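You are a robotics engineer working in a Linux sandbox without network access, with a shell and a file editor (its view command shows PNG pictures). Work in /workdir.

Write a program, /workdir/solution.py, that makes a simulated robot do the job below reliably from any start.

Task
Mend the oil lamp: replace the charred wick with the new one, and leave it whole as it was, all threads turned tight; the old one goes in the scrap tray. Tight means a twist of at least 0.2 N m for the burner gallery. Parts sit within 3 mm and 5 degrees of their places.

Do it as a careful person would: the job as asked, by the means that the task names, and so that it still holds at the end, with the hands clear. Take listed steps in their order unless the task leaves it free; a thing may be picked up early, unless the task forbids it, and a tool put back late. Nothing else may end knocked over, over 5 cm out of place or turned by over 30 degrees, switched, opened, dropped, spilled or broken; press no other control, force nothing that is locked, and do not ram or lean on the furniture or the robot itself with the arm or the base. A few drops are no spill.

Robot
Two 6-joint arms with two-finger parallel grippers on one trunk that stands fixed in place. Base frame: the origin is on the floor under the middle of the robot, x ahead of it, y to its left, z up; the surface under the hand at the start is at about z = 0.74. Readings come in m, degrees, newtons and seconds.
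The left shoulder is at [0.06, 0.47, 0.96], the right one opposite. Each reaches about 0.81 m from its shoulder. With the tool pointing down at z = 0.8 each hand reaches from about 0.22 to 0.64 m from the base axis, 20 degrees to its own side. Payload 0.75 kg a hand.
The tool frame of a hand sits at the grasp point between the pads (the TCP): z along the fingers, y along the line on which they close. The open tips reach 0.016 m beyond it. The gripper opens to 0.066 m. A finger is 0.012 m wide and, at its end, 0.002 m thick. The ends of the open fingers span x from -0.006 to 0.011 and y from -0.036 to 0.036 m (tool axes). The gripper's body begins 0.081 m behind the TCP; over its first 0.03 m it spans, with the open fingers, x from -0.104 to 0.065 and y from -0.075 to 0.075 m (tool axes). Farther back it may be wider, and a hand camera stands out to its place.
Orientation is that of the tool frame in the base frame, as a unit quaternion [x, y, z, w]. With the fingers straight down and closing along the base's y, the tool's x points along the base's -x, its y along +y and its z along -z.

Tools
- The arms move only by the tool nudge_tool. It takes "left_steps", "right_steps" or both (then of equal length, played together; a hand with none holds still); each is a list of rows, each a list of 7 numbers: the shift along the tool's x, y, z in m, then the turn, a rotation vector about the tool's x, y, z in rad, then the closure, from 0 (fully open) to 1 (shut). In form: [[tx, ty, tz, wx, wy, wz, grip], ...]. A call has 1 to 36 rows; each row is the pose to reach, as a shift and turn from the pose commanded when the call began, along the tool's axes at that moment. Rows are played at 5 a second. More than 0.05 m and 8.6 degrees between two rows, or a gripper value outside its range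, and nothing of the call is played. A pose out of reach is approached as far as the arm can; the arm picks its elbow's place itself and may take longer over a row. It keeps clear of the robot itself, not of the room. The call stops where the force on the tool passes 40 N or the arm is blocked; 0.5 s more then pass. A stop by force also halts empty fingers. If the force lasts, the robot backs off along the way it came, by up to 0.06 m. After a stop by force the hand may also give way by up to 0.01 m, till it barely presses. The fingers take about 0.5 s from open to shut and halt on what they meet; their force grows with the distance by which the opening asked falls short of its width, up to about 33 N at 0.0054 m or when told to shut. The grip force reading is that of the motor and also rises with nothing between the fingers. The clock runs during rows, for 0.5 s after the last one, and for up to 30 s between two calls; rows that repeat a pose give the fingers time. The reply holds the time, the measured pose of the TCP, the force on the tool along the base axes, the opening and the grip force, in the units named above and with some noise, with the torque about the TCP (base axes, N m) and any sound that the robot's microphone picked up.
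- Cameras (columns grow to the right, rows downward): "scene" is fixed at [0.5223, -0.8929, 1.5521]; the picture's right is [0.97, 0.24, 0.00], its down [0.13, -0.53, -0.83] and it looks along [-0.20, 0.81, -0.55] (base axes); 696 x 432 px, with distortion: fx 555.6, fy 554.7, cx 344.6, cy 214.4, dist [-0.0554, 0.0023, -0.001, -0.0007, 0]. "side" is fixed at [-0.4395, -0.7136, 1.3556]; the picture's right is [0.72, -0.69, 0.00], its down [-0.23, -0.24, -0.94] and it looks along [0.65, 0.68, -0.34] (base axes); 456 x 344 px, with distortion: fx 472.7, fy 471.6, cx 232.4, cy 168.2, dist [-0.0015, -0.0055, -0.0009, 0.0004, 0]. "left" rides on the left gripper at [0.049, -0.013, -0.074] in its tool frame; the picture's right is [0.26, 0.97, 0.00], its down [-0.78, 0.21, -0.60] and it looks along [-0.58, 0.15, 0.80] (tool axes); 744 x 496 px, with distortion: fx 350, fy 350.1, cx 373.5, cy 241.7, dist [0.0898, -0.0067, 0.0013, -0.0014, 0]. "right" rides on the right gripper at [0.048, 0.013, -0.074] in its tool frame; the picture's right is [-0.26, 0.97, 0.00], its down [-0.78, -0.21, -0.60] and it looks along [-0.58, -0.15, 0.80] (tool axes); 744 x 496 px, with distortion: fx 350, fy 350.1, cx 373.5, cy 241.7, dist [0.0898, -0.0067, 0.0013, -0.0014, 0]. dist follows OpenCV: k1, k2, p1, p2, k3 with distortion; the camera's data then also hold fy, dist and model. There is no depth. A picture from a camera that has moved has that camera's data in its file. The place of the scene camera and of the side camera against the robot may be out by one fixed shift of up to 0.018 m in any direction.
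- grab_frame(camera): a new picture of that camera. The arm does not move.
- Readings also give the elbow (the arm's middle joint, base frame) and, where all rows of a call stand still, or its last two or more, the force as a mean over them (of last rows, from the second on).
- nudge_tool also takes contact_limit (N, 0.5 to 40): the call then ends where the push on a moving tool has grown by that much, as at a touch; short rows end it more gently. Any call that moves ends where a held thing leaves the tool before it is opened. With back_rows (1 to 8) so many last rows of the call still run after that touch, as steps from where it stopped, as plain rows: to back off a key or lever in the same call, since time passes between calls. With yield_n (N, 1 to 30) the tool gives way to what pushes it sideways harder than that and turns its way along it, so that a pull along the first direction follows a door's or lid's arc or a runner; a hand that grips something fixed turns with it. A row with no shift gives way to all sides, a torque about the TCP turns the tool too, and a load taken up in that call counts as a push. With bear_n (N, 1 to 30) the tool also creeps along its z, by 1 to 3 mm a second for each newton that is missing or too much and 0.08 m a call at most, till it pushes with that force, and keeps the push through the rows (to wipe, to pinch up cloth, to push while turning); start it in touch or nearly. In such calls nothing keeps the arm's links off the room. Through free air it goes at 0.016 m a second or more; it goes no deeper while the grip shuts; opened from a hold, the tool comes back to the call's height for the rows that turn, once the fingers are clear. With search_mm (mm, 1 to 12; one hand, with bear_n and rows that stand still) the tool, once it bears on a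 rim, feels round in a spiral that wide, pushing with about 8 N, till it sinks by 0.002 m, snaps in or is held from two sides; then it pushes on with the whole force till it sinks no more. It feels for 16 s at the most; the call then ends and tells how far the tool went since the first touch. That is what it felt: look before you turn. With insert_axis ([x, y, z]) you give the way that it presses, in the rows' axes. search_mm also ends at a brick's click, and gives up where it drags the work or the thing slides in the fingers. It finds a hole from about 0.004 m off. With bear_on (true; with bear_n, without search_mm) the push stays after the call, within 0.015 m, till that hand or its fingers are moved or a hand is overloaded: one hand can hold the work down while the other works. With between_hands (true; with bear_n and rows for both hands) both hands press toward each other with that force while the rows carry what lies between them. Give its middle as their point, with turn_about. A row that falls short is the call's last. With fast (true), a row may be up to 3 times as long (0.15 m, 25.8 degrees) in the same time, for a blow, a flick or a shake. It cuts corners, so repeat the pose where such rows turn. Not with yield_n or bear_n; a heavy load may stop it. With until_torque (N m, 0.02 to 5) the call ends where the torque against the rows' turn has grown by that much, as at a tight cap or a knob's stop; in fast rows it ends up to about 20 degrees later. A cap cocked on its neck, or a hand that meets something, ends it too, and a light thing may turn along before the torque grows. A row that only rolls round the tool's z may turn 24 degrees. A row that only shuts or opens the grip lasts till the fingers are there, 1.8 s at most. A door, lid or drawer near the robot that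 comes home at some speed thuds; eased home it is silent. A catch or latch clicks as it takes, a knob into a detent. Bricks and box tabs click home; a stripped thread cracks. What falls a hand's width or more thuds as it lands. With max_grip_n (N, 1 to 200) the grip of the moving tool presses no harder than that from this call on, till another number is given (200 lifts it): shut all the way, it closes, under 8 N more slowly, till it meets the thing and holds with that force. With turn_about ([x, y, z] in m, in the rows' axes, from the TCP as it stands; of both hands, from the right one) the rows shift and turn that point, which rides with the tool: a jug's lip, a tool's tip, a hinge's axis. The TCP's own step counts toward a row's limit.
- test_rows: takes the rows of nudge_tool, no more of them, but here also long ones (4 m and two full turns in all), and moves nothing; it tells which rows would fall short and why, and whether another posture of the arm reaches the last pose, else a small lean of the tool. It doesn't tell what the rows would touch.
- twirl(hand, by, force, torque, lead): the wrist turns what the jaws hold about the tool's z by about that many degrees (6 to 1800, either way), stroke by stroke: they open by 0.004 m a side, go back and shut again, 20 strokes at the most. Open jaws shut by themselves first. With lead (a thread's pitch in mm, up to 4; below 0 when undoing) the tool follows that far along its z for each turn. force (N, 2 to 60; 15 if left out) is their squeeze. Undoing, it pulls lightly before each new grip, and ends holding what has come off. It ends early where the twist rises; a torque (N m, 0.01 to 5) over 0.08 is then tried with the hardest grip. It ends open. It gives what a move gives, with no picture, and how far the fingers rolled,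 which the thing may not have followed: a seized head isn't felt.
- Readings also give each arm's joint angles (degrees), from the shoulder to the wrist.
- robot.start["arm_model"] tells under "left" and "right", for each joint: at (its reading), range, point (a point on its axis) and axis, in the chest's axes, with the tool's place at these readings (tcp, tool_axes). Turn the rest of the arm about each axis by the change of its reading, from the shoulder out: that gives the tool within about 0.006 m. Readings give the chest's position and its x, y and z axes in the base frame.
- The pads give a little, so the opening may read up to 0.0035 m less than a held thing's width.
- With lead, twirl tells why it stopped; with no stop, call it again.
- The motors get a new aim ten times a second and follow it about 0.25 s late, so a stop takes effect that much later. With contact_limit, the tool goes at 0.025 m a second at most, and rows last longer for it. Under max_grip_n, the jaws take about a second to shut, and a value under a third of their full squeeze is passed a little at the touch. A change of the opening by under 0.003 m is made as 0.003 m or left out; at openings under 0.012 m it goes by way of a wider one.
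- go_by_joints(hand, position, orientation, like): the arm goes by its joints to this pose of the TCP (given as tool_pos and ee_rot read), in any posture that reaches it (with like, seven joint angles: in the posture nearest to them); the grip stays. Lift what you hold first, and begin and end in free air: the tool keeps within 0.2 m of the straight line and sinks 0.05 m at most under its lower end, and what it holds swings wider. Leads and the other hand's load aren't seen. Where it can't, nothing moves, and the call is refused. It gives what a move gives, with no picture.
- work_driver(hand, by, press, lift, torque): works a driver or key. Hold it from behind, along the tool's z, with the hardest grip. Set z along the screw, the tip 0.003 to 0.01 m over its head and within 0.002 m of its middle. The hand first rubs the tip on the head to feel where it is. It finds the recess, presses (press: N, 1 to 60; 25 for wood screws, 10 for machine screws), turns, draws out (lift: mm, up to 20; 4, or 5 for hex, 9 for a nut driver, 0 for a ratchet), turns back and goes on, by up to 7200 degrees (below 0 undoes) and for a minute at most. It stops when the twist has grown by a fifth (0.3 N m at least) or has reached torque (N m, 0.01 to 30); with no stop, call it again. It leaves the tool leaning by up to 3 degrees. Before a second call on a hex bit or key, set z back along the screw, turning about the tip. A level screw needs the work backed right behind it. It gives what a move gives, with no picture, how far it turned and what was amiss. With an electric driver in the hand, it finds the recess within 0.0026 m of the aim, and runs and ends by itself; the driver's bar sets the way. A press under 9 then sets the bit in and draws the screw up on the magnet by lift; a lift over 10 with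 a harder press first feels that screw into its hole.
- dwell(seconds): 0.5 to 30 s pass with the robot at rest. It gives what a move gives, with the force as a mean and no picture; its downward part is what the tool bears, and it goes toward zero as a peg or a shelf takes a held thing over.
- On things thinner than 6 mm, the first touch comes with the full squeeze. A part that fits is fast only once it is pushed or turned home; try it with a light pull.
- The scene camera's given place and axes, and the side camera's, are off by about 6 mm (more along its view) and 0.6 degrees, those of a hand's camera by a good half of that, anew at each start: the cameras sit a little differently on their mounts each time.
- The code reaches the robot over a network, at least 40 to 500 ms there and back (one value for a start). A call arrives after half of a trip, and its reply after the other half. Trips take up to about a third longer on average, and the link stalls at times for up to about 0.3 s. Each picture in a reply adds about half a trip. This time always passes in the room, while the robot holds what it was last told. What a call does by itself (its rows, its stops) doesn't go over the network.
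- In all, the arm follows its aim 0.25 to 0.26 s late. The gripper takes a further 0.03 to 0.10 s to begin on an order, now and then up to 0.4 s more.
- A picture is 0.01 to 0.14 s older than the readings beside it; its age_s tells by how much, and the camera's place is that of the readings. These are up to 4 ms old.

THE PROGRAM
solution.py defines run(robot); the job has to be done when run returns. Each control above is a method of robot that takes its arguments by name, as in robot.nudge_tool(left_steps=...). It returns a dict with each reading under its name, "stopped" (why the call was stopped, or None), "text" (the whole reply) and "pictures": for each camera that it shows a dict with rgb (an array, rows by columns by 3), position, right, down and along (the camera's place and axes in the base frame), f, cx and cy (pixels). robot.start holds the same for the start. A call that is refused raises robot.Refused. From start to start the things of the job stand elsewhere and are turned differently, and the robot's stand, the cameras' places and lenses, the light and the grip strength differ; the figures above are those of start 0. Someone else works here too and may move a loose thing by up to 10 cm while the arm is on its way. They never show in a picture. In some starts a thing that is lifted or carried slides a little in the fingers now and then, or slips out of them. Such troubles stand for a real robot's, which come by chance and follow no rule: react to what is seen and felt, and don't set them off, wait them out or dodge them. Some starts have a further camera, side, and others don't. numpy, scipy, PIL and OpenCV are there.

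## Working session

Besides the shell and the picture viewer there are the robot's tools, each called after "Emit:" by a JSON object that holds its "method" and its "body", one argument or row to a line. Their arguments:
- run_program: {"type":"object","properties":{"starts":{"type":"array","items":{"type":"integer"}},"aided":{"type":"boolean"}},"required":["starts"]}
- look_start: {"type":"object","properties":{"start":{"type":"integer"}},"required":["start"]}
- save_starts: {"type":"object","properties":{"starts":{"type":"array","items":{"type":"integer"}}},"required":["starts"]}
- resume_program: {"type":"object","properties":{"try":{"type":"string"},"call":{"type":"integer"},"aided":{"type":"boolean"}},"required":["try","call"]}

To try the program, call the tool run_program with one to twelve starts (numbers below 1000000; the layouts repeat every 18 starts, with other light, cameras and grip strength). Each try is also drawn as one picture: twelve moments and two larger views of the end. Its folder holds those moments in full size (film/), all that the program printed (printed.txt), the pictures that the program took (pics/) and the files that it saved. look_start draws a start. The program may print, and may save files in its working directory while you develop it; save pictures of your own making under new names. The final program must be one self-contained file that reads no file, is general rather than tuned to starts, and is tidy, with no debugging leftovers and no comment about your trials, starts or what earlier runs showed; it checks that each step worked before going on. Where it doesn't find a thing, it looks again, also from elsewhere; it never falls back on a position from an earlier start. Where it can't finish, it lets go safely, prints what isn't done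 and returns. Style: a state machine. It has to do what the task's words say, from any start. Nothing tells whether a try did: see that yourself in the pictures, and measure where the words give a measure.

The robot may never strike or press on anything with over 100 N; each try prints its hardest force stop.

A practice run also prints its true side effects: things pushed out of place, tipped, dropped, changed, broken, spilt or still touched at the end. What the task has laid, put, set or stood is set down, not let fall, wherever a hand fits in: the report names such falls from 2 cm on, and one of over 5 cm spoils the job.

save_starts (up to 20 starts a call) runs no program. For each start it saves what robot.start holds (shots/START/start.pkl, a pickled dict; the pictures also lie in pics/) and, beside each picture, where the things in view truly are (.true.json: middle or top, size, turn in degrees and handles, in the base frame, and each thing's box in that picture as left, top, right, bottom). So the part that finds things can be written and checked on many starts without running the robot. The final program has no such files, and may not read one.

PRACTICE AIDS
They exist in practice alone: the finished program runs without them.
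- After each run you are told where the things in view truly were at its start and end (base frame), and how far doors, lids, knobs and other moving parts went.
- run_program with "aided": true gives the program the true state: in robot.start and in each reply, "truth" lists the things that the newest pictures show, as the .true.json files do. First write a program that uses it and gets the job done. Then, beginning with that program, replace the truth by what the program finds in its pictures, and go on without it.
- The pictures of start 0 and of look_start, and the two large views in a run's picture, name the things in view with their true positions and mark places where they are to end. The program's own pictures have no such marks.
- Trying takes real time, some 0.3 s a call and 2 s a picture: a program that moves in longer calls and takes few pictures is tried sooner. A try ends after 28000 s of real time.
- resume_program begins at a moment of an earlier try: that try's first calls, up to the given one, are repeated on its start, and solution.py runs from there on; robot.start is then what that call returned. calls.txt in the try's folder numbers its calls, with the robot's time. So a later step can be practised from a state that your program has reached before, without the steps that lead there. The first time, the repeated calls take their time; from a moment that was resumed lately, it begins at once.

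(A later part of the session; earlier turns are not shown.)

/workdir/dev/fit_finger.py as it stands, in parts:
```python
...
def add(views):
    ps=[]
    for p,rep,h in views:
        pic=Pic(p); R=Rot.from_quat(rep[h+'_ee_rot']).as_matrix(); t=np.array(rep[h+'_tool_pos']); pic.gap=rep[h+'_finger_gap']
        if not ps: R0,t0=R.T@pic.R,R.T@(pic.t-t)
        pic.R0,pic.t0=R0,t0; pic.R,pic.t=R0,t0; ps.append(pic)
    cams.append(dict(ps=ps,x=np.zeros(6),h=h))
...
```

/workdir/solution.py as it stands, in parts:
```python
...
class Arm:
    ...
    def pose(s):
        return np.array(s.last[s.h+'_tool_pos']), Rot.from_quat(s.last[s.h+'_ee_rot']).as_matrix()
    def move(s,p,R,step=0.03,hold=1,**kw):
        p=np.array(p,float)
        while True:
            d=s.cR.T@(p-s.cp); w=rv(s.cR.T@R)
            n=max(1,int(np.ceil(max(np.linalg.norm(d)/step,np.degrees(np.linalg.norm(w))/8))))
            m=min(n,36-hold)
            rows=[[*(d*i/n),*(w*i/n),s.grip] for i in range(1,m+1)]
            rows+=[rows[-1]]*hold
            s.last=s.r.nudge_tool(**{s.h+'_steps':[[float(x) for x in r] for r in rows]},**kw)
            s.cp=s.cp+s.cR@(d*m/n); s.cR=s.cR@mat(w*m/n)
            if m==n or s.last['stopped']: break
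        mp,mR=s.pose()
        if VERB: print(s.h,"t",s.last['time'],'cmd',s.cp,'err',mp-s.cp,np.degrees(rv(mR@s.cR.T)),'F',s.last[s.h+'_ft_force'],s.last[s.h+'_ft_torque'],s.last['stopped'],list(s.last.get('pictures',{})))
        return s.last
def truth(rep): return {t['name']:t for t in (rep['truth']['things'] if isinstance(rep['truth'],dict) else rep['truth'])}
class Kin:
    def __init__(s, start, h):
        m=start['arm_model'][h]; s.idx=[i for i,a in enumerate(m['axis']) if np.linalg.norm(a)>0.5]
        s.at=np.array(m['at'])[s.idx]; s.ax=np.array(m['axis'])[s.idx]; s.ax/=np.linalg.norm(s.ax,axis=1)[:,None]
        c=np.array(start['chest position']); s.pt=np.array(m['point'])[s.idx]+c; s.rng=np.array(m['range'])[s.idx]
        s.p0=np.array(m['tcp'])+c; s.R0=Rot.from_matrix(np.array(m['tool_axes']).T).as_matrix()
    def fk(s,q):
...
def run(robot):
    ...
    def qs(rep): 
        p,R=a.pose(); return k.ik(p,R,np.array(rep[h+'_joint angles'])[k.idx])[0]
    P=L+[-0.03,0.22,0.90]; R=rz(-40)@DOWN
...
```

```bash
cd /workdir; mkdir -p src; cat > src/a_geom.py <<'E'
"""Mend the oil lamp: take it apart, swap the charred wick for the new one, put it together."""
import cv2
import numpy as np
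from scipy.spatial import cKDTree
from scipy.spatial.transform import Rotation

MM = 0.001
DEG = np.pi / 180
UP = np.array([0.0, 0.0, 1.0])
TABLE_Z = 0.74
MAT_Z = TABLE_Z + 12 * MM
MAT_HALF = np.array([142.0, 322.0]) * MM      # the blue mat inside the board's wooden border
LAMP_ON_MAT = np.array([40.0, 0.0]) * MM


class Trouble(Exception):
    """A step did not work."""


# ---------------------------------------------------------------- geometry

def rot(vector):
    return cv2.Rodrigues(np.asarray(vector, float))[0]


def rotvec(matrix):
    return Rotation.from_matrix(matrix).as_rotvec()


def unit(v):
    return v / (np.linalg.norm(v, axis=-1, keepdims=True) + 1e-12)


def turn_between(a, b):
    """The shortest rotation vector that takes direction a to direction b."""
    axis = np.cross(a, b)
    return unit(axis) * np.arctan2(np.linalg.norm(axis), a @ b)


class Pose:
    def __init__(self, p=(0, 0, 0), R=None):
        self.p = np.array(p, float)
        self.R = np.eye(3) if R is None else np.array(R, float)

    def __matmul__(self, other):
        return Pose(self.p + self.R @ other.p, self.R @ other.R)

    def inv(self):
        return Pose(-self.R.T @ self.p, self.R.T)

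    def apply(self, points):
        return points @ self.R.T + self.p

    def shifted(self, shift):
        return Pose(self.p + shift, self.R)

    def raised(self, height):
        return self.shifted(UP * height)

    def plus(self, step):
        """Shifted by step[:3] and turned about its own origin by step[3:]."""
        return Pose(self.p + step[:3], rot(step[3:]) @ self.R)

    def minus(self, other):
        return np.r_[self.p - other.p, rotvec(self.R @ other.R.T)]

    def turned_about(self, point, turn):
        R = rot(turn)
        return Pose(point + R @ (self.p - point), R @ self.R)


def tool_down(heading, lean=0.0):
    """Tool axes with the camera looking along heading and the fingers leaning that way."""
    return rot(UP * heading) @ rot([0, -lean, 0]) @ np.diag([-1.0, 1.0, -1.0])


class Edges:
    """Points on visible edges, with the direction along the edge and the outward one."""

    def __init__(self, at, along, out):
        self.at, self.along, self.out = at, along, out

    def __len__(self):
        return len(self.at)

    def __getitem__(self, keep):
        return Edges(self.at[keep], self.along[keep], self.out[keep])

    @staticmethod
    def join(sets):
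        return Edges(*(np.vstack([getattr(e, k) for e in sets]) for k in ("at", "along", "out")))

    def placed(self, pose):
        return Edges(pose.apply(self.at), self.along @ pose.R.T, self.out @ pose.R.T)


def line_edges(start, end, out, step):
    start, end = np.array(start, float), np.array(end, float)
    count = int(np.linalg.norm(end - start) / step)
    return Edges(np.linspace(start, end, count + 2)[1:-1], np.tile(unit(end - start), (count, 1)),
                 np.tile(np.array(out, float), (count, 1)))


class Shape:
    """A turned part. Its profile lists (radius, height) in mm, anticlockwise round the material."""
    CELL = 0.1 * MM

    def __init__(self, profile):
        self.profile = np.array(profile, float) * MM
        self.radius, self.height = self.profile.max(0)
        cells = np.round(self.profile / self.CELL).astype(np.int32) + [0, 10]
        cells[self.profile[:, 0] == 0, 0] = -10
        solid = np.zeros((cells[:, 1].max() + 10, cells[:, 0].max() + 10), np.uint8)
        self.solid = cv2.erode(cv2.fillPoly(solid, [cells], 1), np.ones((3, 3)))

    def hides(self, points, eye):
        """Which points the part hides from the eye, both given in the part's own frame."""
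        ray = unit(eye - points)
        middle = np.sum((UP * self.height / 2 - points) * ray, 1)
        bound = np.hypot(self.radius, self.height / 2)
        first = np.maximum(middle - bound, 0.7 * MM)
        reach = first[:, None] + np.maximum(middle + bound - first, 0)[:, None] * np.linspace(0, 1, 80) ** 1.4
        way = points[:, None] + ray[:, None] * reach[..., None]
        row = np.clip(way[..., 2] / self.CELL + 10.5, 0, self.solid.shape[0] - 1).astype(int)
        col = np.minimum(np.hypot(way[..., 0], way[..., 1]) / self.CELL + 0.5, self.solid.shape[1] - 1).astype(int)
        return self.solid[row, col].any(1)

    def edges(self, eye, step, creases=False):
        """The outline as the eye sees it, and if asked the sharp rims that face the eye."""
        corners = self.profile
        sides = np.roll(corners, -1, 0) - corners
        lengths = np.linalg.norm(sides, axis=1)
        along = sides / lengths[:, None]
        normal = np.c_[along[:, 1], -along[:, 0]]
        eye_range, eye_angle = np.hypot(eye[0], eye[1]) + 1e-9, np.arctan2(eye[1], eye[0])

        def swept(flat, angles):
            flat = np.broadcast_to(flat, (len(angles), 2))
            return np.c_[flat[:, 0] * np.cos(angles), flat[:, 0] * np.sin(angles), flat[:, 1]]

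        found = []
        for i, corner in enumerate(corners):
            if abs(normal[i, 0]) > 1e-3 and corner[0] > 0:
                flat = corner + along[i] * np.arange(step / 2, lengths[i], step)[:, None]
                cosine = (flat[:, 0] + normal[i, 1] * (flat[:, 1] - eye[2]) / normal[i, 0]) / eye_range
                flat, spread = flat[abs(cosine) < 1], np.arccos(cosine[abs(cosine) < 1])
                for angles in (eye_angle + spread, eye_angle - spread):
                    found.append(Edges(swept(flat, angles), swept(along[i], angles), swept(normal[i], angles)))
            bend = np.arctan2(along[i - 1] @ -normal[i], along[i - 1] @ along[i]) * -1
            if corner[0] > 0 and (bend > 0 or creases):
                angles = np.linspace(0, 2 * np.pi, int(2 * np.pi * corner[0] / step), endpoint=False)
                at, before, after = (swept(v, angles) for v in (corner, normal[i - 1], normal[i]))
                facing = [np.sum(n * (eye - at), 1) > 0 for n in (before, after)]
                keep = (facing[0] != facing[1]) & (bend > 0)
                if creases and abs(bend) > 60 * DEG:
                    keep |= facing[0] & facing[1]
                found.append(Edges(at, swept([1, 0], angles + np.pi / 2), before + after)[keep])
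        edges = Edges.join(found)
        return edges[~self.hides(edges.at, eye)]


LAMP = Shape([(0, 3.4), (54.6, 3.4), (54.6, 4.2), (36, 18), (44, 23), (54.7, 39.4), (55.8, 41.7), (56.3, 44.3),
              (56.2, 47), (55.4, 49.5), (50.8, 59.3), (49.6, 61.2), (47.9, 62.6), (45.8, 63.6), (23, 70.2),
              (22, 92), (0, 92)])


def mat_edges(step):
    """Where the wooden border meets the mat, in the mat's frame; outward is away from the wood."""
    corners = np.c_[MAT_HALF * [[-1, -1], [1, -1], [1, 1], [-1, 1]], np.zeros(4)]
    return Edges.join([line_edges(a, b, np.cross(UP, unit(b - a)), step)
                       for a, b in zip(corners, np.roll(corners, -1, 0))])


def finger_corners(gap, side, length):
    """A finger's outline in the tool frame: up the far edge, across the tip, back along the near edge."""
    far = np.array([-1.8 * MM, side * gap / 2, 16.4 * MM])
    near = far + [9.75 * MM, 0, 0]
    outer = near + [0, side * 2.45 * MM, 0]
    return np.array([far + length * np.array([-0.357, side * 0.098, -1]), far, near, outer,
                     outer + length * np.array([0.207, side * 0.415, -1])])


def finger_edges(gap, length):
    sets = []
    for side in (-1, 1):
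        c = finger_corners(gap, side, length)
        sets += [line_edges(c[0], c[1], (-1, -side, 0), 1.5 * MM), line_edges(c[1], c[2], (0, -side, 0.3), 0.7 * MM),
                 line_edges(c[3], c[4], (1, 0, 0), 1.5 * MM)]
    return Edges.join(sets)

E
cat > src/b_vision.py <<'E'

# ---------------------------------------------------------------- pictures

def sample(image, uv):
    flat = uv.reshape(-1, 2).astype(np.float32)
    padded = np.resize(flat, (len(flat) // 1024 + 1, 1024, 2))
    values = cv2.remap(image, padded, None, cv2.INTER_LINEAR, borderMode=cv2.BORDER_REPLICATE)
    return values.reshape((-1,) + image.shape[2:])[:len(flat)].reshape(uv.shape[:-1] + image.shape[2:])


def warmth(rgb):
    """High on brass and wood, below zero on the blue mat."""
    return (rgb[..., 0] - rgb[..., 2]) / (rgb.sum(-1) + 30)


def redness(rgb):
    return (rgb[..., 0] - 2 * rgb[..., 1] + rgb[..., 2]) / (rgb.sum(-1) + 30)


def stated_pose(data):
    axes = np.array([data["right"], data["down"], data["along"]]).T
    return Pose(data["position"], Rotation.from_matrix(axes).as_matrix())


class Picture:
    """One picture of a hand's camera. Its pose and the tool's are set by the hand that took it."""

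    def __init__(self, data):
        self.rgb = cv2.GaussianBlur(data["rgb"].astype(np.float32), (0, 0), 0.6)
        self.focal = np.array([data["f"], data.get("fy", data["f"])])
        self.centre = np.array([data["cx"], data["cy"]])
        self.dist = np.array(data.get("dist", np.zeros(5)), float)
        self.size = np.array(self.rgb.shape[1::-1])
        self.pose = self.tool = None
        self.gap = 0.0
        self.fingers = np.zeros(self.rgb.shape[:2], np.float32)

    def project(self, points, camera=None):
        camera = camera or self.pose
        local = (points - camera.p) @ camera.R
        depth = np.maximum(local[..., 2], 1e-3)
        x, y = local[..., 0] / depth, local[..., 1] / depth
        k1, k2, p1, p2, k3 = self.dist
        r2 = np.minimum(x * x + y * y, 3.0)
        grow = 1 + r2 * (k1 + r2 * (k2 + r2 * k3))
        uv = np.stack([x * grow + 2 * p1 * x * y + p2 * (r2 + 2 * x * x),
                       y * grow + 2 * p2 * x * y + p1 * (r2 + 2 * y * y)], -1)
        return np.clip(uv, -20, 20) * self.focal + self.centre

    def rays(self, uv):
        K = np.array([[self.focal[0], 0, self.centre[0]], [0, self.focal[1], self.centre[1]], [0, 0, 1]])
        xy = cv2.undistortPoints(np.array(uv, float).reshape(-1, 1, 2), K, self.dist).reshape(-1, 2)
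        return np.c_[xy, np.ones(len(xy))] @ self.pose.R.T

    def on_level(self, uv, z):
        rays = self.rays(uv)
        return self.pose.p + rays * ((z - self.pose.p[2]) / np.minimum(rays[:, 2], -1e-3))[:, None]

    def inside(self, uv):
        return np.all((uv > 3) & (uv < self.size - 4), -1)

    def mask_fingers(self, mount, gap):
        self.gap = gap
        mask = np.zeros(self.fingers.shape, np.uint8)
        for side in (-1, 1):
            corners = finger_corners(gap, side, 68 * MM)
            rim = np.vstack([np.linspace(a, b, 12) for a, b in zip(corners, np.roll(corners, -1, 0))])
            cv2.fillConvexPoly(mask, cv2.convexHull(self.project(rim, mount).astype(np.int32)), 1)
        self.fingers = cv2.dilate(mask, np.ones((9, 9))).astype(np.float32)

    def shows(self, points):
        """Which points lie in the picture and are not behind a finger."""
        uv = self.project(points)
        between = abs((points - self.tool.p) @ self.tool.R[:, 1]) < self.gap / 2 - 0.3 * MM
        return self.inside(uv) & (between | (sample(self.fingers, uv) < 0.5))

    def frame(self, edges, camera=None):
        """The edges' pixels and outward normals."""
        uv = self.project(edges.at, camera)
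        along = self.project(edges.at + 1e-4 * edges.along, camera) - uv
        normal = unit(np.c_[along[:, 1], -along[:, 0]])
        outward = np.sum(normal * (self.project(edges.at + 1e-4 * edges.out, camera) - uv), 1)
        return uv, np.where(outward[:, None] < 0, -normal, normal)

    def snap(self, uv, normal, spread, kind):
        """How far along each normal the likeliest edge of this kind lies, and whether there is one."""
        reach = np.ceil(1.5 * spread + 0.5) + 2
        steps = np.arange(-reach, reach + 0.1, 0.5)
        colours = sample(self.rgb, uv[:, None] + normal[:, None] * steps[:, None])
        inner, outer, steps = colours[:, :-8], colours[:, 8:], steps[4:-4]
        slope = np.linalg.norm(colours[:, 5:-3] - colours[:, 3:-5], axis=2)
        fit = np.clip(slope / 2.5 - 1, 0, 1)
        if kind == "warm":
            fit *= np.clip((warmth(inner) - warmth(outer)) / 0.12 - 0.5, 0, 1)
        elif kind == "dark":
            fit *= (inner.mean(2) < 75) & (outer.mean(2) > inner.mean(2) + 6)
        peak = np.zeros(slope.shape, bool)
        peak[:, 1:-1] = (slope[:, 1:-1] >= slope[:, :-2]) & (slope[:, 1:-1] > slope[:, 2:])
        score = fit * peak * np.sqrt(slope) * np.exp(-0.5 * (steps / spread) ** 2)
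        rows, best = np.arange(len(uv)), np.clip(score.argmax(1), 1, len(steps) - 2)
        a, b, c = slope[rows, best - 1], slope[rows, best], slope[rows, best + 1]
        offset = steps[best] + np.clip(0.25 * (a - c) / np.minimum(a - 2 * b + c, -1e-6), -0.5, 0.5)
        return offset, score[rows, best] > 0.3

    def warm_edges(self):
        """All pixels where brass or wood borders on the mat, with their normals."""
        smooth = cv2.GaussianBlur(warmth(self.rgb), (0, 0), 0.8)
        gx, gy = cv2.Sobel(smooth, cv2.CV_32F, 1, 0), cv2.Sobel(smooth, cv2.CV_32F, 0, 1)
        v, u = np.nonzero(cv2.Canny((gx * 1250).astype(np.int16), (gy * 1250).astype(np.int16), 150, 300,
                                    L2gradient=True) * (self.fingers == 0))
        uv, normal = np.c_[u, v].astype(float), -unit(np.c_[gx[v, u], gy[v, u]])
        inner, outer = sample(self.rgb, uv - 1.5 * normal), sample(self.rgb, uv + 4 * normal)
        keep = ((warmth(outer) < 0.01) & (warmth(inner) > warmth(outer) + 0.13) & (warmth(inner) > 0.06)
                & (redness(inner) < 0.33 * warmth(inner)) & (outer.sum(1) > 100))
        return uv[keep], normal[keep]


def pose_jacobian(picture, points, normal, pivot, camera=None):
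    """Pixels along the normals per shift of the points and per turn about the pivot."""
    uv = picture.project(points, camera)
    shift = np.stack([np.sum((picture.project(points + d, camera) - uv) * normal, 1) for d in np.eye(3) * 1e-5], 1)
    return np.c_[shift, np.cross(points - pivot, shift)] / 1e-5


def robust_step(jacobian, offset, weight, state, prior_info, scale):
    """One reweighted Gauss-Newton step on a state with a zero-mean prior; gives the step and the information."""
    step = np.zeros(len(state))
    for _ in range(3):
        w = weight / (1 + ((offset - jacobian @ step) / scale) ** 2)
        info = jacobian.T @ (jacobian * w[:, None]) + prior_info
        step = np.linalg.solve(info, jacobian.T @ (w * offset) - prior_info @ state)
    return step, info


def fit_mount(picture, mount, gap):
    """The camera's true place on the hand, from the outline of the fingers."""
    edges = finger_edges(gap, 12 * MM)
    uv, normal = picture.frame(edges, mount)
    grid = np.arange(-12, 12.1, 0.75) * MM
    shifts = np.stack(np.meshgrid(grid, grid, grid), -1).reshape(-1, 3)
    moved = picture.project(edges.at[::2] - shifts[:, None], mount)
    light = np.log(picture.rgb.mean(2) + 10)
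    contrast = sample(light, moved + 3 * normal[::2]) - sample(light, moved - 3 * normal[::2])
    state = np.r_[shifts[np.clip(contrast, -0.4, 0.4).sum(1).argmax()], np.zeros(3)]
    prior = np.diag(np.repeat([5 * MM, 0.3 * DEG], 3) ** -2.0)
    edges = finger_edges(gap, 30 * MM)
    for spread in (5, 3, 2, 1, 1):
        camera = mount.plus(state)
        uv, normal = picture.frame(edges, camera)
        offset, found = picture.snap(uv, normal, spread, "dark")
        jacobian = -pose_jacobian(picture, edges.at, normal, camera.p, camera)
        state += robust_step(jacobian, offset, found * 1.0, state, prior, 0.4 * spread)[0]
    return mount.plus(state), np.mean(found & (abs(offset) < 0.8))


class Site:
    """The lamp and its board. The lamp's foot fixes the frame that both hands work in."""

    def __init__(self, lamp, yaw):
        self.lamp = Pose([lamp[0], lamp[1], MAT_Z], rot(UP * yaw))
        self.mat = self.lamp @ Pose(np.r_[-LAMP_ON_MAT, 0])

    def edges(self, picture, hidden, step):
        """The lamp's and the mat's edges in view, and which of them are the mat's."""
        eye = self.lamp.inv().apply(picture.pose.p)
        lamp = LAMP.edges(eye, step)
        lamp = lamp[np.hypot(lamp.at[:, 0], lamp.at[:, 1]) > 42 * MM].placed(self.lamp)
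        border = mat_edges(3 * step).placed(self.mat)
        border = border[~LAMP.hides(self.lamp.inv().apply(border.at), eye)]
        edges = Edges.join([lamp, border])
        keep = picture.shows(edges.at) & ~hidden(edges.at, picture.pose.p)
        return edges[keep], (np.arange(len(edges)) >= len(lamp))[keep]


def fit_camera(picture, site, prior, hidden, rough):
    """Fit the camera's pose and the mat's shift (8 numbers) to the site's edges.

    Gives these numbers, their covariance and how many edge points agree."""
    camera, mat = picture.pose, site.mat
    prior_info, state = np.linalg.inv(prior), np.zeros(8)

    def linearise(step):
        picture.pose, site.mat = camera.plus(state[:6]), mat.shifted(np.r_[state[6:], 0])
        picture.tool = picture.pose @ camera.inv() @ tool
        edges, on_mat = site.edges(picture, hidden, step)
        uv, normal = picture.frame(edges)
        jacobian = pose_jacobian(picture, edges.at, normal, picture.pose.p)
        return uv, normal, np.c_[-jacobian, jacobian[:, :2] * on_mat[:, None]], on_mat

    tool = picture.tool
    if rough:
        seen, seen_normal = picture.warm_edges()
        for spread in np.repeat([40, 28, 20, 14, 10, 7, 5, 3], 2):
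            uv, normal, jacobian, _ = linearise(2 * MM)
            if min(len(uv), len(seen)) < 20:
                break
            stretch = 3 * spread + 10
            distance, k = cKDTree(np.c_[uv, stretch * normal]).query(np.c_[seen, stretch * seen_normal])
            offset = np.sum((seen - uv[k]) * normal[k], 1)
            weight = 0.5 / spread ** 2 / (1 + (distance / (spread + 3)) ** 2) ** 2
            state += robust_step(jacobian[k], offset, weight, state, prior_info, spread)[0]
    for spread in (5, 3, 1.5, 1, 1):
        uv, normal, jacobian, on_mat = linearise(1.5 * MM)
        offset, found = picture.snap(uv, normal, spread, "warm")
        step, info = robust_step(jacobian, offset, found * np.where(on_mat, 1.0, 0.5), state, prior_info, 0.5 * spread)
        state += step
    agree = found & (abs(offset) < 1)
    picture.pose, picture.tool, site.mat = camera, tool, mat
    return state, np.linalg.inv(info), (int(np.sum(agree & ~on_mat)), int(np.sum(agree & on_mat)), len(agree))

E
cat > src/c_arm.py <<'E'

# ---------------------------------------------------------------- arms

class Chain:
    """An arm's kinematics as its motors see it; angles in radians."""

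    def __init__(self, start, name):
        model, chest = start["arm_model"][name], np.array(start["chest position"])
        self.used = [i for i, axis in enumerate(model["axis"]) if np.linalg.norm(axis) > 0.5]
        self.rest = np.radians(model["at"])[self.used]
        self.limits = np.radians(model["range"])[self.used]
        self.axes = unit(np.array(model["axis"])[self.used])
        self.points = np.array(model["point"])[self.used] + chest
        self.tool = Pose(model["tcp"] + chest, Rotation.from_matrix(np.array(model["tool_axes"]).T).as_matrix())
        self.shoulder = self.points[1]

    def forward(self, q):
        """The tool's pose and the Jacobian at the TCP."""
        link, axes, points = Pose(), [], []
        for axis, point, angle in zip(self.axes, self.points, q - self.rest):
            axes.append(link.R @ axis)
            points.append(link.apply(point))
            turn = rot(axis * angle)
            link = link @ Pose(point - turn @ point, turn)
        tool = link @ self.tool
        return tool, np.c_[np.cross(axes, tool.p - np.array(points)), axes].T

    def inverse(self, pose, q):
        """The joint angles next to q that give the pose, or None."""
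        scale = np.repeat([1.0, 0.2], 3)
        for _ in range(40):
            tool, jacobian = self.forward(q)
            error, jacobian = pose.minus(tool) * scale, jacobian * scale[:, None]
            if np.linalg.norm(error) < 2e-6:
                return q
            step = jacobian.T @ np.linalg.solve(jacobian @ jacobian.T + 2e-6 * np.eye(6), error)
            q = np.clip(q + step * min(1, 0.25 / abs(step).max()), *self.limits.T)
        return None


class Hand:
    """One arm with its gripper and camera. All poses are true ones, in the site's frame.

    The arm's error (joint zeros, the place of its base, the camera's mount) is learnt from every
    picture, and its joint friction from every free move."""
    STIFFNESS = np.array([45.0, 46.0, 87.0, 40.0, 46.0, 5.0])        # N m per rad
    FRICTION = np.array([0.15, 0.9, 0.42, 0.1, 0.2, 0.12]) * DEG     # lag of a joint behind its command
    OPENING = 66 * MM

    def __init__(self, robot, name):
        self.robot, self.name = robot, name
        self.chain = Chain(robot.start, name)
        self.q = self.chain.rest.copy()
        self.command = self.chain.tool
        self.q_command = self.q.copy()
        self.reply = robot.start
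        self.closure = 0.0
        self.stated_mount = self.chain.tool.inv() @ stated_pose(robot.start["pictures"][name])
        self.mount = self.stated_mount
        self.error = np.zeros(18)
        self.error_cov = np.diag(np.r_[np.array([0.7, 0.7, 0.7, 2.5, 3, 3.5]) * DEG, [15 * MM] * 3,
                                       np.array([0.6, 0.6, 2]) * DEG, [0.3 * MM] * 3, [0.2 * DEG] * 3,
                                       10 * MM, 10 * MM] ** 2)
        self.lag_middle, self.lag_half = np.zeros(6), self.FRICTION.copy()
        self.local = np.zeros(6)

    # ----- where the hand truly is

    def base(self, error):
        return Pose(error[6:9]).shifted(self.chain.shoulder) @ Pose(R=rot(error[9:12])) @ Pose(-self.chain.shoulder)

    def tool_at(self, q, error):
        return self.base(error) @ self.chain.forward(q + error[:6])[0]

    def camera_at(self, q, error):
        return self.tool_at(q, error) @ self.mount.plus(error[12:18])

    @property
    def pose(self):
        return self.tool_at(self.q, self.error).plus(self.local)

    @property
    def gap(self):
        return self.reply[self.name + "_finger_gap"]

    @property
    def wrench(self):
        return np.r_[self.reply[self.name + "_ft_force"], self.reply[self.name + "_ft_torque"]]

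    def joints_for(self, pose, near=None):
        near = self.q if near is None else near
        q = self.chain.inverse(self.base(self.error).inv() @ pose.plus(-self.local), near + self.error[:6])
        return None if q is None else q - self.error[:6]

    def reaches(self, pose):
        """Whether the pose can be held with the elbow still bent and no joint at its end."""
        q = self.joints_for(pose)
        return (q is not None and q[2] > 28 * DEG and abs(q[3]) < 80 * DEG
                and np.all((q > self.chain.limits[:, 0] + 4 * DEG) & (q < self.chain.limits[:, 1] - 4 * DEG)))

    def read(self, reply):
        """Take the joint angles from a reply, sharpened by its finer reading of the TCP's place."""
        self.reply = reply
        q = np.radians(reply[self.name + "_joint angles"])[self.chain.used]
        tool, jacobian = self.chain.forward(q)
        J = jacobian[:3]
        self.q = q + J.T @ np.linalg.solve(J @ J.T + 0.01 * np.eye(3), reply[self.name + "_tool_pos"] - tool.p)

    def snapshot(self):
        data = self.robot.grab_frame(camera=self.name)["pictures"][self.name]
        q = self.chain.inverse(stated_pose(data) @ self.stated_mount.inv(), self.q)
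        self.q = self.q if q is None else q
        picture = Picture(data)
        self.place(picture)
        return picture

    def place(self, picture):
        mount = self.mount.plus(self.error[12:18])
        picture.tool = self.pose
        picture.pose = picture.tool @ mount
        picture.mask_fingers(mount, self.gap)

    def calibrate(self, picture, site, hidden, rough=False):
        """Correct the hand's pose and its error model by the site's edges in the picture."""
        local, self.local = self.local, np.zeros(6)
        self.place(picture)
        camera = picture.pose
        H = np.zeros((8, 20))
        H[:6, :18] = np.stack([self.camera_at(self.q, self.error + d).minus(camera) for d in np.eye(18) * 1e-6], 1) / 1e-6
        H[6:, 18:] = np.eye(2)
        prior = H @ self.error_cov @ H.T + np.diag(np.r_[[0.35 * MM] * 3, [0.06 * DEG] * 3, 1e-6, 1e-6] ** 2)
        state, cov, (on_lamp, on_mat, total) = fit_camera(picture, site, prior, hidden, rough)
        surprise = state @ np.linalg.solve(prior, state)
        self.fit_log = (on_lamp, on_mat, total, round(surprise, 1), state[:3] * 1e3, state[3:6] / DEG)
        if on_lamp + on_mat < max(30, 0.3 * total) or surprise > 120:
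            self.local = local
            self.place(picture)
            return False
        gain = self.error_cov @ H.T @ np.linalg.inv(prior)
        change = gain @ state
        self.error_cov -= gain @ (prior - cov) @ gain.T
        self.error_cov[:12, :12] += np.diag(np.r_[[0.01 * DEG] * 6, [0.05 * MM] * 3, [0.005 * DEG] * 3] ** 2)
        self.error = self.error + change[:18]
        site.mat = site.mat.shifted(np.r_[change[18:], 0])
        tool = camera.plus(state[:6]) @ self.mount.plus(self.error[12:18]).inv()
        self.local = tool.minus(self.tool_at(self.q, self.error))
        self.place(picture)
        return True

    # ----- motion

    def play(self, commands, **options):
        """Send commanded joint angles, one set a row."""
        while commands:
            batch, commands = commands[:36], commands[36:]
            poses = [self.chain.forward(q)[0] for q in batch]
            steps = [self.command.inv() @ pose for pose in poses]
            rows = [[*map(float, step.p), *map(float, rotvec(step.R)), float(self.closure)] for step in steps]
            self.read(self.robot.nudge_tool(**{self.name + "_steps": rows}, **options))
            self.command, self.q_command = poses[-1], batch[-1]
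            if self.reply["stopped"]:
                self.resync()
                return

    def resync(self):
        """After a stop the robot has a command of its own; the motors' torque tells what it is."""
        jacobian = self.chain.forward(self.q)[1]
        self.q_command = self.q - jacobian.T @ self.wrench / self.STIFFNESS + self.lag_middle
        self.command = self.chain.forward(self.q_command)[0]

    def follow(self, poses, push=None, hold=2, learn=True, **options):
        """Go through the poses, a row each, leading every joint by its friction; push is a wrench to exert."""
        q, lead = self.q, self.q_command - self.q
        low, high = self.lag_middle - self.lag_half, self.lag_middle + self.lag_half
        commands, run = [], np.zeros(6)
        for pose in poses:
            target = self.joints_for(pose, q)
            if target is None or abs(target - q).max() > 40 * DEG:
                raise Trouble("a pose is out of the %s arm's reach" % self.name)
            step, q = target - q, target
            run = np.where(run * step < 0, step, run + step)
            lead = np.clip(lead + step * self.lag_half / (0.04 * DEG), low, high)
            extra = 0 if push is None else self.chain.forward(q)[1].T @ push / self.STIFFNESS
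            commands += self.between(commands[-1] if commands else self.q_command, q + lead + extra)
        before = self.q
        self.play(commands + commands[-1:] * hold, **options)
        if learn and push is None and not self.reply["stopped"]:
            sliding = (abs(run) > 0.15 * DEG) & (abs(self.q - before) > 0.1 * DEG)
            miss = np.clip(q - self.q, -0.6 * DEG, 0.6 * DEG) * sliding
            self.lag_middle += 0.35 * miss
            self.lag_half = np.clip(self.lag_half + 0.25 * miss * np.sign(run), 0.4 * self.FRICTION, 2 * self.FRICTION)

    def between(self, start, end):
        """The commands that lead from start to end without too long a row."""
        step = self.chain.forward(end)[0].minus(self.chain.forward(start)[0])
        count = int(max(np.linalg.norm(step[:3]) / 0.044, np.linalg.norm(step[3:]) / (8.2 * DEG))) + 1
        return list(np.linspace(start, end, count + 1)[1:])

    def move(self, *goals, speed=0.12, **options):
        """Go straight from goal to goal, starting and ending each leg gently."""
        poses, start = [], self.pose
        for goal in goals:
            step = goal.minus(start)
            rows = max(np.linalg.norm(step[:3]) / (0.2 * speed), np.linalg.norm(step[3:]) / (7 * DEG))
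            shares = np.linspace(0, 1, int(1.15 * rows) + 2)[1:]
            poses += [start.plus(step * (s - 0.08 * np.sin(2 * np.pi * s))) for s in shares]
            start = goal
        self.follow(poses, **options)

    def settle(self, goal, point=None, within=0.4 * MM, tries=5):
        """Correct small misses until a point that rides with the tool is where it should be."""
        point = np.zeros(3) if point is None else point
        for _ in range(tries):
            miss = goal.apply(point) - self.pose.apply(point)
            if np.linalg.norm(miss * [1, 1, 0.4]) < within and np.linalg.norm(goal.minus(self.pose)[3:]) < 0.6 * DEG:
                return
            self.follow([goal])

    def set_grip(self, closure, rows=3, **options):
        self.closure = closure
        self.play([self.q_command] * rows, **options)

    def open_to(self, gap):
        self.set_grip(float(np.clip(1 - gap / self.OPENING, 0, 1)))

E
cat > dev/hook.py <<'E'

# ---- dev only
import pickle as _pk, time as _tm
np.set_printoptions(precision=2, suppress=True, linewidth=170)
SNAPS=[]
def keep(tag,pic,**kw):
    SNAPS.append(dict(tag=tag,rgb=pic.raw,focal=pic.focal,centre=pic.centre,dist=pic.dist,pose=(pic.pose.p,pic.pose.R),tool=(pic.tool.p,pic.tool.R),gap=pic.gap,**kw))
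_pi=Picture.__init__
def _init(self,data): _pi(self,data); self.raw=data['rgb']
Picture.__init__=_init
class Spy:
    def __init__(s,r): s.r=r; s.start=r.start; s.Refused=r.Refused; s.n=0; s.log=[]; s.truth={}; s.note(r.start)
    def note(s,rep):
        for t in rep.get('truth',[]): s.truth[t['name']]=t
    def __getattr__(s,k):
        def f(**kw):
            rep=getattr(s.r,k)(**kw); s.n+=1; s.note(rep); s.log.append((k,kw,{a:b for a,b in rep.items() if a!='pictures'}))
            extra=[l for l in rep['text'].split('\n') if not l.startswith(('time','left','right','chest','taken'))]
            if extra or rep['stopped']: print('   [call %d %s]'%(s.n,k),rep['stopped'],extra)
            return rep
        return f
E
cat > dev/e2.py <<'E'
def run(robot):
    robot=Spy(robot)
    try: go(robot)
    finally: _pk.dump((SNAPS,robot.log),open('log.pkl','wb'))
def go(robot):
    L=np.array(robot.truth['oil lamp']['centre']); site=Site(L[:2]+[0.005,-0.005],0.0); L=site.lamp.p
    h=Hand(robot,'left'); none=lambda p,e:np.zeros(len(p),bool)
    def look(tag,rough=False):
        pic=h.snapshot(); ok=h.calibrate(pic,site,none,rough); print(robot.n,tag,ok,h.fit_log,'local',h.local[:3]*1e3); keep(tag,pic,lamp=L,truth=dict(robot.truth)); return pic
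    def err(tag,g):
        e=g.minus(h.pose); print(robot.n,tag,'err',e[:3]*1e3,e[3:]/DEG,'W',h.wrench,'gap %.1f'%(h.gap*1e3),h.reply['left_finger_force'],'t',h.reply['time'])
    h.move(Pose([0.30,0.30,1.07],tool_down(-60*DEG)))
    pic=h.snapshot(); h.mount,q=fit_mount(pic,h.stated_mount,h.gap); print('mount',q,h.mount.minus(h.stated_mount)*1e3)
    look('s0',True)
    az=np.arctan2(*(L-h.chain.shoulder)[1::-1]); f=rot(UP*az)[:,0]
    for d,z,da,lean in ((0.15,0.22,-25,0),(0.16,0.12,15,10),(0.12,0.24,25,0),(0.10,0.30,0,0)):
        g=Pose(L-d*rot(UP*(az+da*DEG*.5))[:,0]+UP*z,tool_down(az+da*DEG,lean*DEG)); h.move(g); err('mv',g); h.settle(g); err('st',g); look('s',True)
    print(h.error[:6]/DEG,h.error[6:9]*1e3,h.error[9:12]/DEG,h.error[12:15]*1e3,h.error[15:]/DEG,site.mat.p-L,h.lag_middle/DEG,h.lag_half/DEG)
    R=tool_down(az); tr=lambda n:print('   ',n,{k:v for k,v in robot.truth[n].items() if k not in('name','size')})
    def at(p,z): return Pose(p+UP*z+R@[-0.002,0,0],R)
    g=at(L,0.275); h.move(g); h.settle(g); err('above',g); look('above')
    g=at(L,0.222); h.move(g,speed=0.05); err('down',g); h.settle(g); err('down',g); look('at chimney')
    h.set_grip(1.0,6); err('grip',g); look('grip chimney'); tr('lamp chimney')
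    for z in (0.226,0.235,0.28):
        g=at(L,z); h.move(g,speed=0.04); err('lift',g); look('lift chimney'); tr('lamp chimney'); tr('oil lamp')
    P=L+[0.03,0.25,0]
    h.move(at(P,0.28),at(P,0.13)); h.settle(at(P,0.13)); look('over park'); tr('lamp chimney')
    g=at(P,0.117); h.move(g,speed=0.02,learn=False); err('set',g); look('set'); tr('lamp chimney')
    h.open_to(0.066); h.move(at(P,0.18)); look('left chimney'); tr('lamp chimney')
    g=Pose(L+UP*0.17,R); h.move(g); h.settle(g); look('above gallery')
    g=Pose(L+UP*0.135,R); h.move(g,speed=0.04); err('g',g); h.settle(g); look('above gallery')
    g=Pose(L+UP*0.106,R); h.move(g,speed=0.03); err('g',g); h.settle(g); err('g',g); look('at gallery')
    h.set_grip(1.0,6); err('grip',g); look('grip gallery'); tr('burner gallery')
    for a in (2,4,6,8,10,14,18,24,32,48,64):
        g2=g.turned_about(L,UP*a*DEG); h.move(g2,learn=False); err('turn %d'%a,g2)
        if a in (10,32,64): look('turn'); tr('burner gallery'); tr('oil lamp')
E
cat > build.sh <<'E'
#!/bin/bash
# build.sh [dev files...]
cd /workdir; cat src/*.py "$@" > solution.py; python3 -c "import ast;ast.parse(open('solution.py').read())"
E
chmod +x build.sh; ./build.sh dev/hook.py dev/e2.py
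cat > /tmp/t.py <<'E'
exec(open('solution.py').read())
import pickle,time
class Rb: pass
st,log=pickle.load(open('runs/004_start4/log.pkl','rb')); r=Rb(); r.start=st
h=Hand(r,'left'); site=Site([0.465,0.12],0.01); none=lambda p,e:np.zeros(len(p),bool)
for i in [13,0,1,2,3,4,5,6,7,8,9,10]:
    hh,cp,cR,rep,f=log[i]; r.grab_frame=lambda camera:f; h.read(rep); t=time.time(); pic=h.snapshot()
    if i==13: h.mount,q=fit_mount(pic,h.stated_mount,h.gap); print(q,h.mount.minus(h.stated_mount)*1e3,time.time()-t)
    print(h.calibrate(pic,site,none,i in(13,0,1)),h.fit_log,h.local[:3]*1e3,'%.2f'%(time.time()-t))
print(h.error[:6]/DEG,h.error[6:9]*1e3,h.error[9:12]/DEG,h.error[12:15]*1e3,h.error[15:]/DEG,1e3*site.lamp.inv().apply(site.mat.p))
E
python3 /tmp/t.py
```

```text
1.0 [ 7.69  0.07 -8.84 -1.95 -0.01 -1.21] 0.1936953067779541
True (250, 186, 578, np.float64(2.0), array([ -1.86, -11.24,  -0.33]), array([-1.1 , -1.39,  4.64])) [-0.13  0.14 -0.06] 0.33
True (297, 75, 476, np.float64(1.0), array([-0.7 , -1.12, -1.15]), array([-0.01,  0.14, -0.24])) [-0.01 -0.02 -0.06] 0.13
True (276, 121, 529, np.float64(0.5), array([-0.13,  0.1 , -0.17]), array([ 0.04, -0.13,  0.01])) [ 0.04  0.   -0.03] 0.12
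True (143, 165, 434, np.float64(1.8), array([-0.26,  0.36,  0.21]), array([ 0.1 , -0.01, -0.04])) [-0.07  0.2   0.09] 0.04
True (188, 152, 489, np.float64(0.7), array([0.31, 0.34, 0.04]), array([-0.01,  0.01,  0.01])) [ 0.07  0.08 -0.05] 0.04
True (170, 137, 366, np.float64(0.2), array([0.01, 0.17, 0.18]), array([-0.01,  0.06,  0.01])) [-0.02  0.06  0.01] 0.04
True (140, 150, 356, np.float64(0.4), array([ 0.  , -0.19, -0.1 ]), array([ 0.02, -0.  ,  0.02])) [ 0.02 -0.08 -0.06] 0.04
True (266, 127, 502, np.float64(0.2), array([ 0.19, -0.  , -0.1 ]), array([-0.  , -0.01, -0.01])) [ 0.11 -0.   -0.05] 0.04
True (262, 199, 630, np.float64(0.3), array([-0.19, -0.14,  0.  ]), array([0.03, 0.  , 0.01])) [-0.08 -0.04 -0.04] 0.04
True (142, 142, 361, np.float64(0.3), array([ 0.06, -0.06,  0.17]), array([-0.01, -0.02,  0.  ])) [ 0.06 -0.04  0.11] 0.03
True (239, 169, 559, np.float64(0.6), array([ 0.1 , -0.15, -0.18]), array([-0.01,  0.03,  0.02])) [ 0.04 -0.08 -0.14] 0.04
True (245, 127, 545, np.float64(0.2), array([ 0.03,  0.  , -0.07]), array([ 0.02, -0.02,  0.01])) [ 0.06  0.03 -0.06] 0.04
[-0.05 -0.36 -0.19 -0.16 -1.45  4.21] [-4.19 -8.72 -0.58] [-0.21  0.41  0.35] [-0.03  0.12  0.02] [-0.06 -0.02 -0.06] [-40.04   0.09   0.  ]
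```

```bash
cd /workdir && ls -la . src dev runs && cat build.sh
```

```text
.:
total 80
drwxr-xr-x  8 agent agent  4096 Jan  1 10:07 .
drwxr-xr-x 22 root  root   4096 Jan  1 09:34 ..
-rwxr-xr-x  1 agent agent   146 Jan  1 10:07 build.sh
drwxr-xr-x  2 agent agent  4096 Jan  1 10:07 dev
-rw-r--r--  1 agent agent   588 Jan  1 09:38 ls_true.py
drwxr-xr-x  2 agent agent  4096 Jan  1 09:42 pics
drwxr-xr-x  9 agent agent  4096 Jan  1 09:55 runs
drwxr-xr-x 20 agent agent  4096 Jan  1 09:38 shots
-rw-r--r--  1 agent agent 33300 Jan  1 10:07 solution.py
drwxr-xr-x  2 agent agent  4096 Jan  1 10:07 src
drwxr-xr-x  3 agent agent  4096 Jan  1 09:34 start0

dev:
total 148
drwxr-xr-x 2 agent agent  4096 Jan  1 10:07 .
drwxr-xr-x 8 agent agent  4096 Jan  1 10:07 ..
-rw-r--r-- 1 agent agent  2870 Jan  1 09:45 base.py
-rw-r--r-- 1 agent agent  1109 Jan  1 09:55 e1.py
-rw-r--r-- 1 agent agent  2759 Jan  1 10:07 e2.py
-rw-r--r-- 1 agent agent  3504 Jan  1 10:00 fit_finger.py
-rw-r--r-- 1 agent agent  3444 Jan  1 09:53 fit_lamp.py
-rw-r--r-- 1 agent agent  1044 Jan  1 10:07 hook.py
-rw-r--r-- 1 agent agent   768 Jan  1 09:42 mont.py
-rw-r--r-- 1 agent agent 52616 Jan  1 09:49 poses.pkl
-rw-r--r-- 1 agent agent 52616 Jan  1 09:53 poses2.pkl
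-rw-r--r-- 1 agent agent  7405 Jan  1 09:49 vis.py

runs:
total 36
drwxr-xr-x 9 agent agent 4096 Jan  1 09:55 .
drwxr-xr-x 8 agent agent 4096 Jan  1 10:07 ..
drwxr-xr-x 4 agent agent 4096 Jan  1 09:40 002_start0
drwxr-xr-x 4 agent agent 4096 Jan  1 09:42 003_start0
drwxr-xr-x 4 agent agent 4096 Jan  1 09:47 004_start0
drwxr-xr-x 4 agent agent 4096 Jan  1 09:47 004_start4
drwxr-xr-x 4 agent agent 4096 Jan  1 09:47 004_start8
drwxr-xr-x 4 agent agent 4096 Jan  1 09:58 005_start0
drwxr-xr-x 4 agent agent 4096 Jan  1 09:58 005_start8

src:
total 40
drwxr-xr-x 2 agent agent  4096 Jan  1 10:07 .
drwxr-xr-x 8 agent agent  4096 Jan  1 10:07 ..
-rw-r--r-- 1 agent agent  7793 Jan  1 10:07 a_geom.py
-rw-r--r-- 1 agent agent 10694 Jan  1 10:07 b_vision.py
-rw-r--r-- 1 agent agent 11010 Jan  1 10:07 c_arm.py
#!/bin/bash
# build.sh [dev files...]
cd /workdir; cat src/*.py "$@" > solution.py; python3 -c "import ast;ast.parse(open('solution.py').read())"
```

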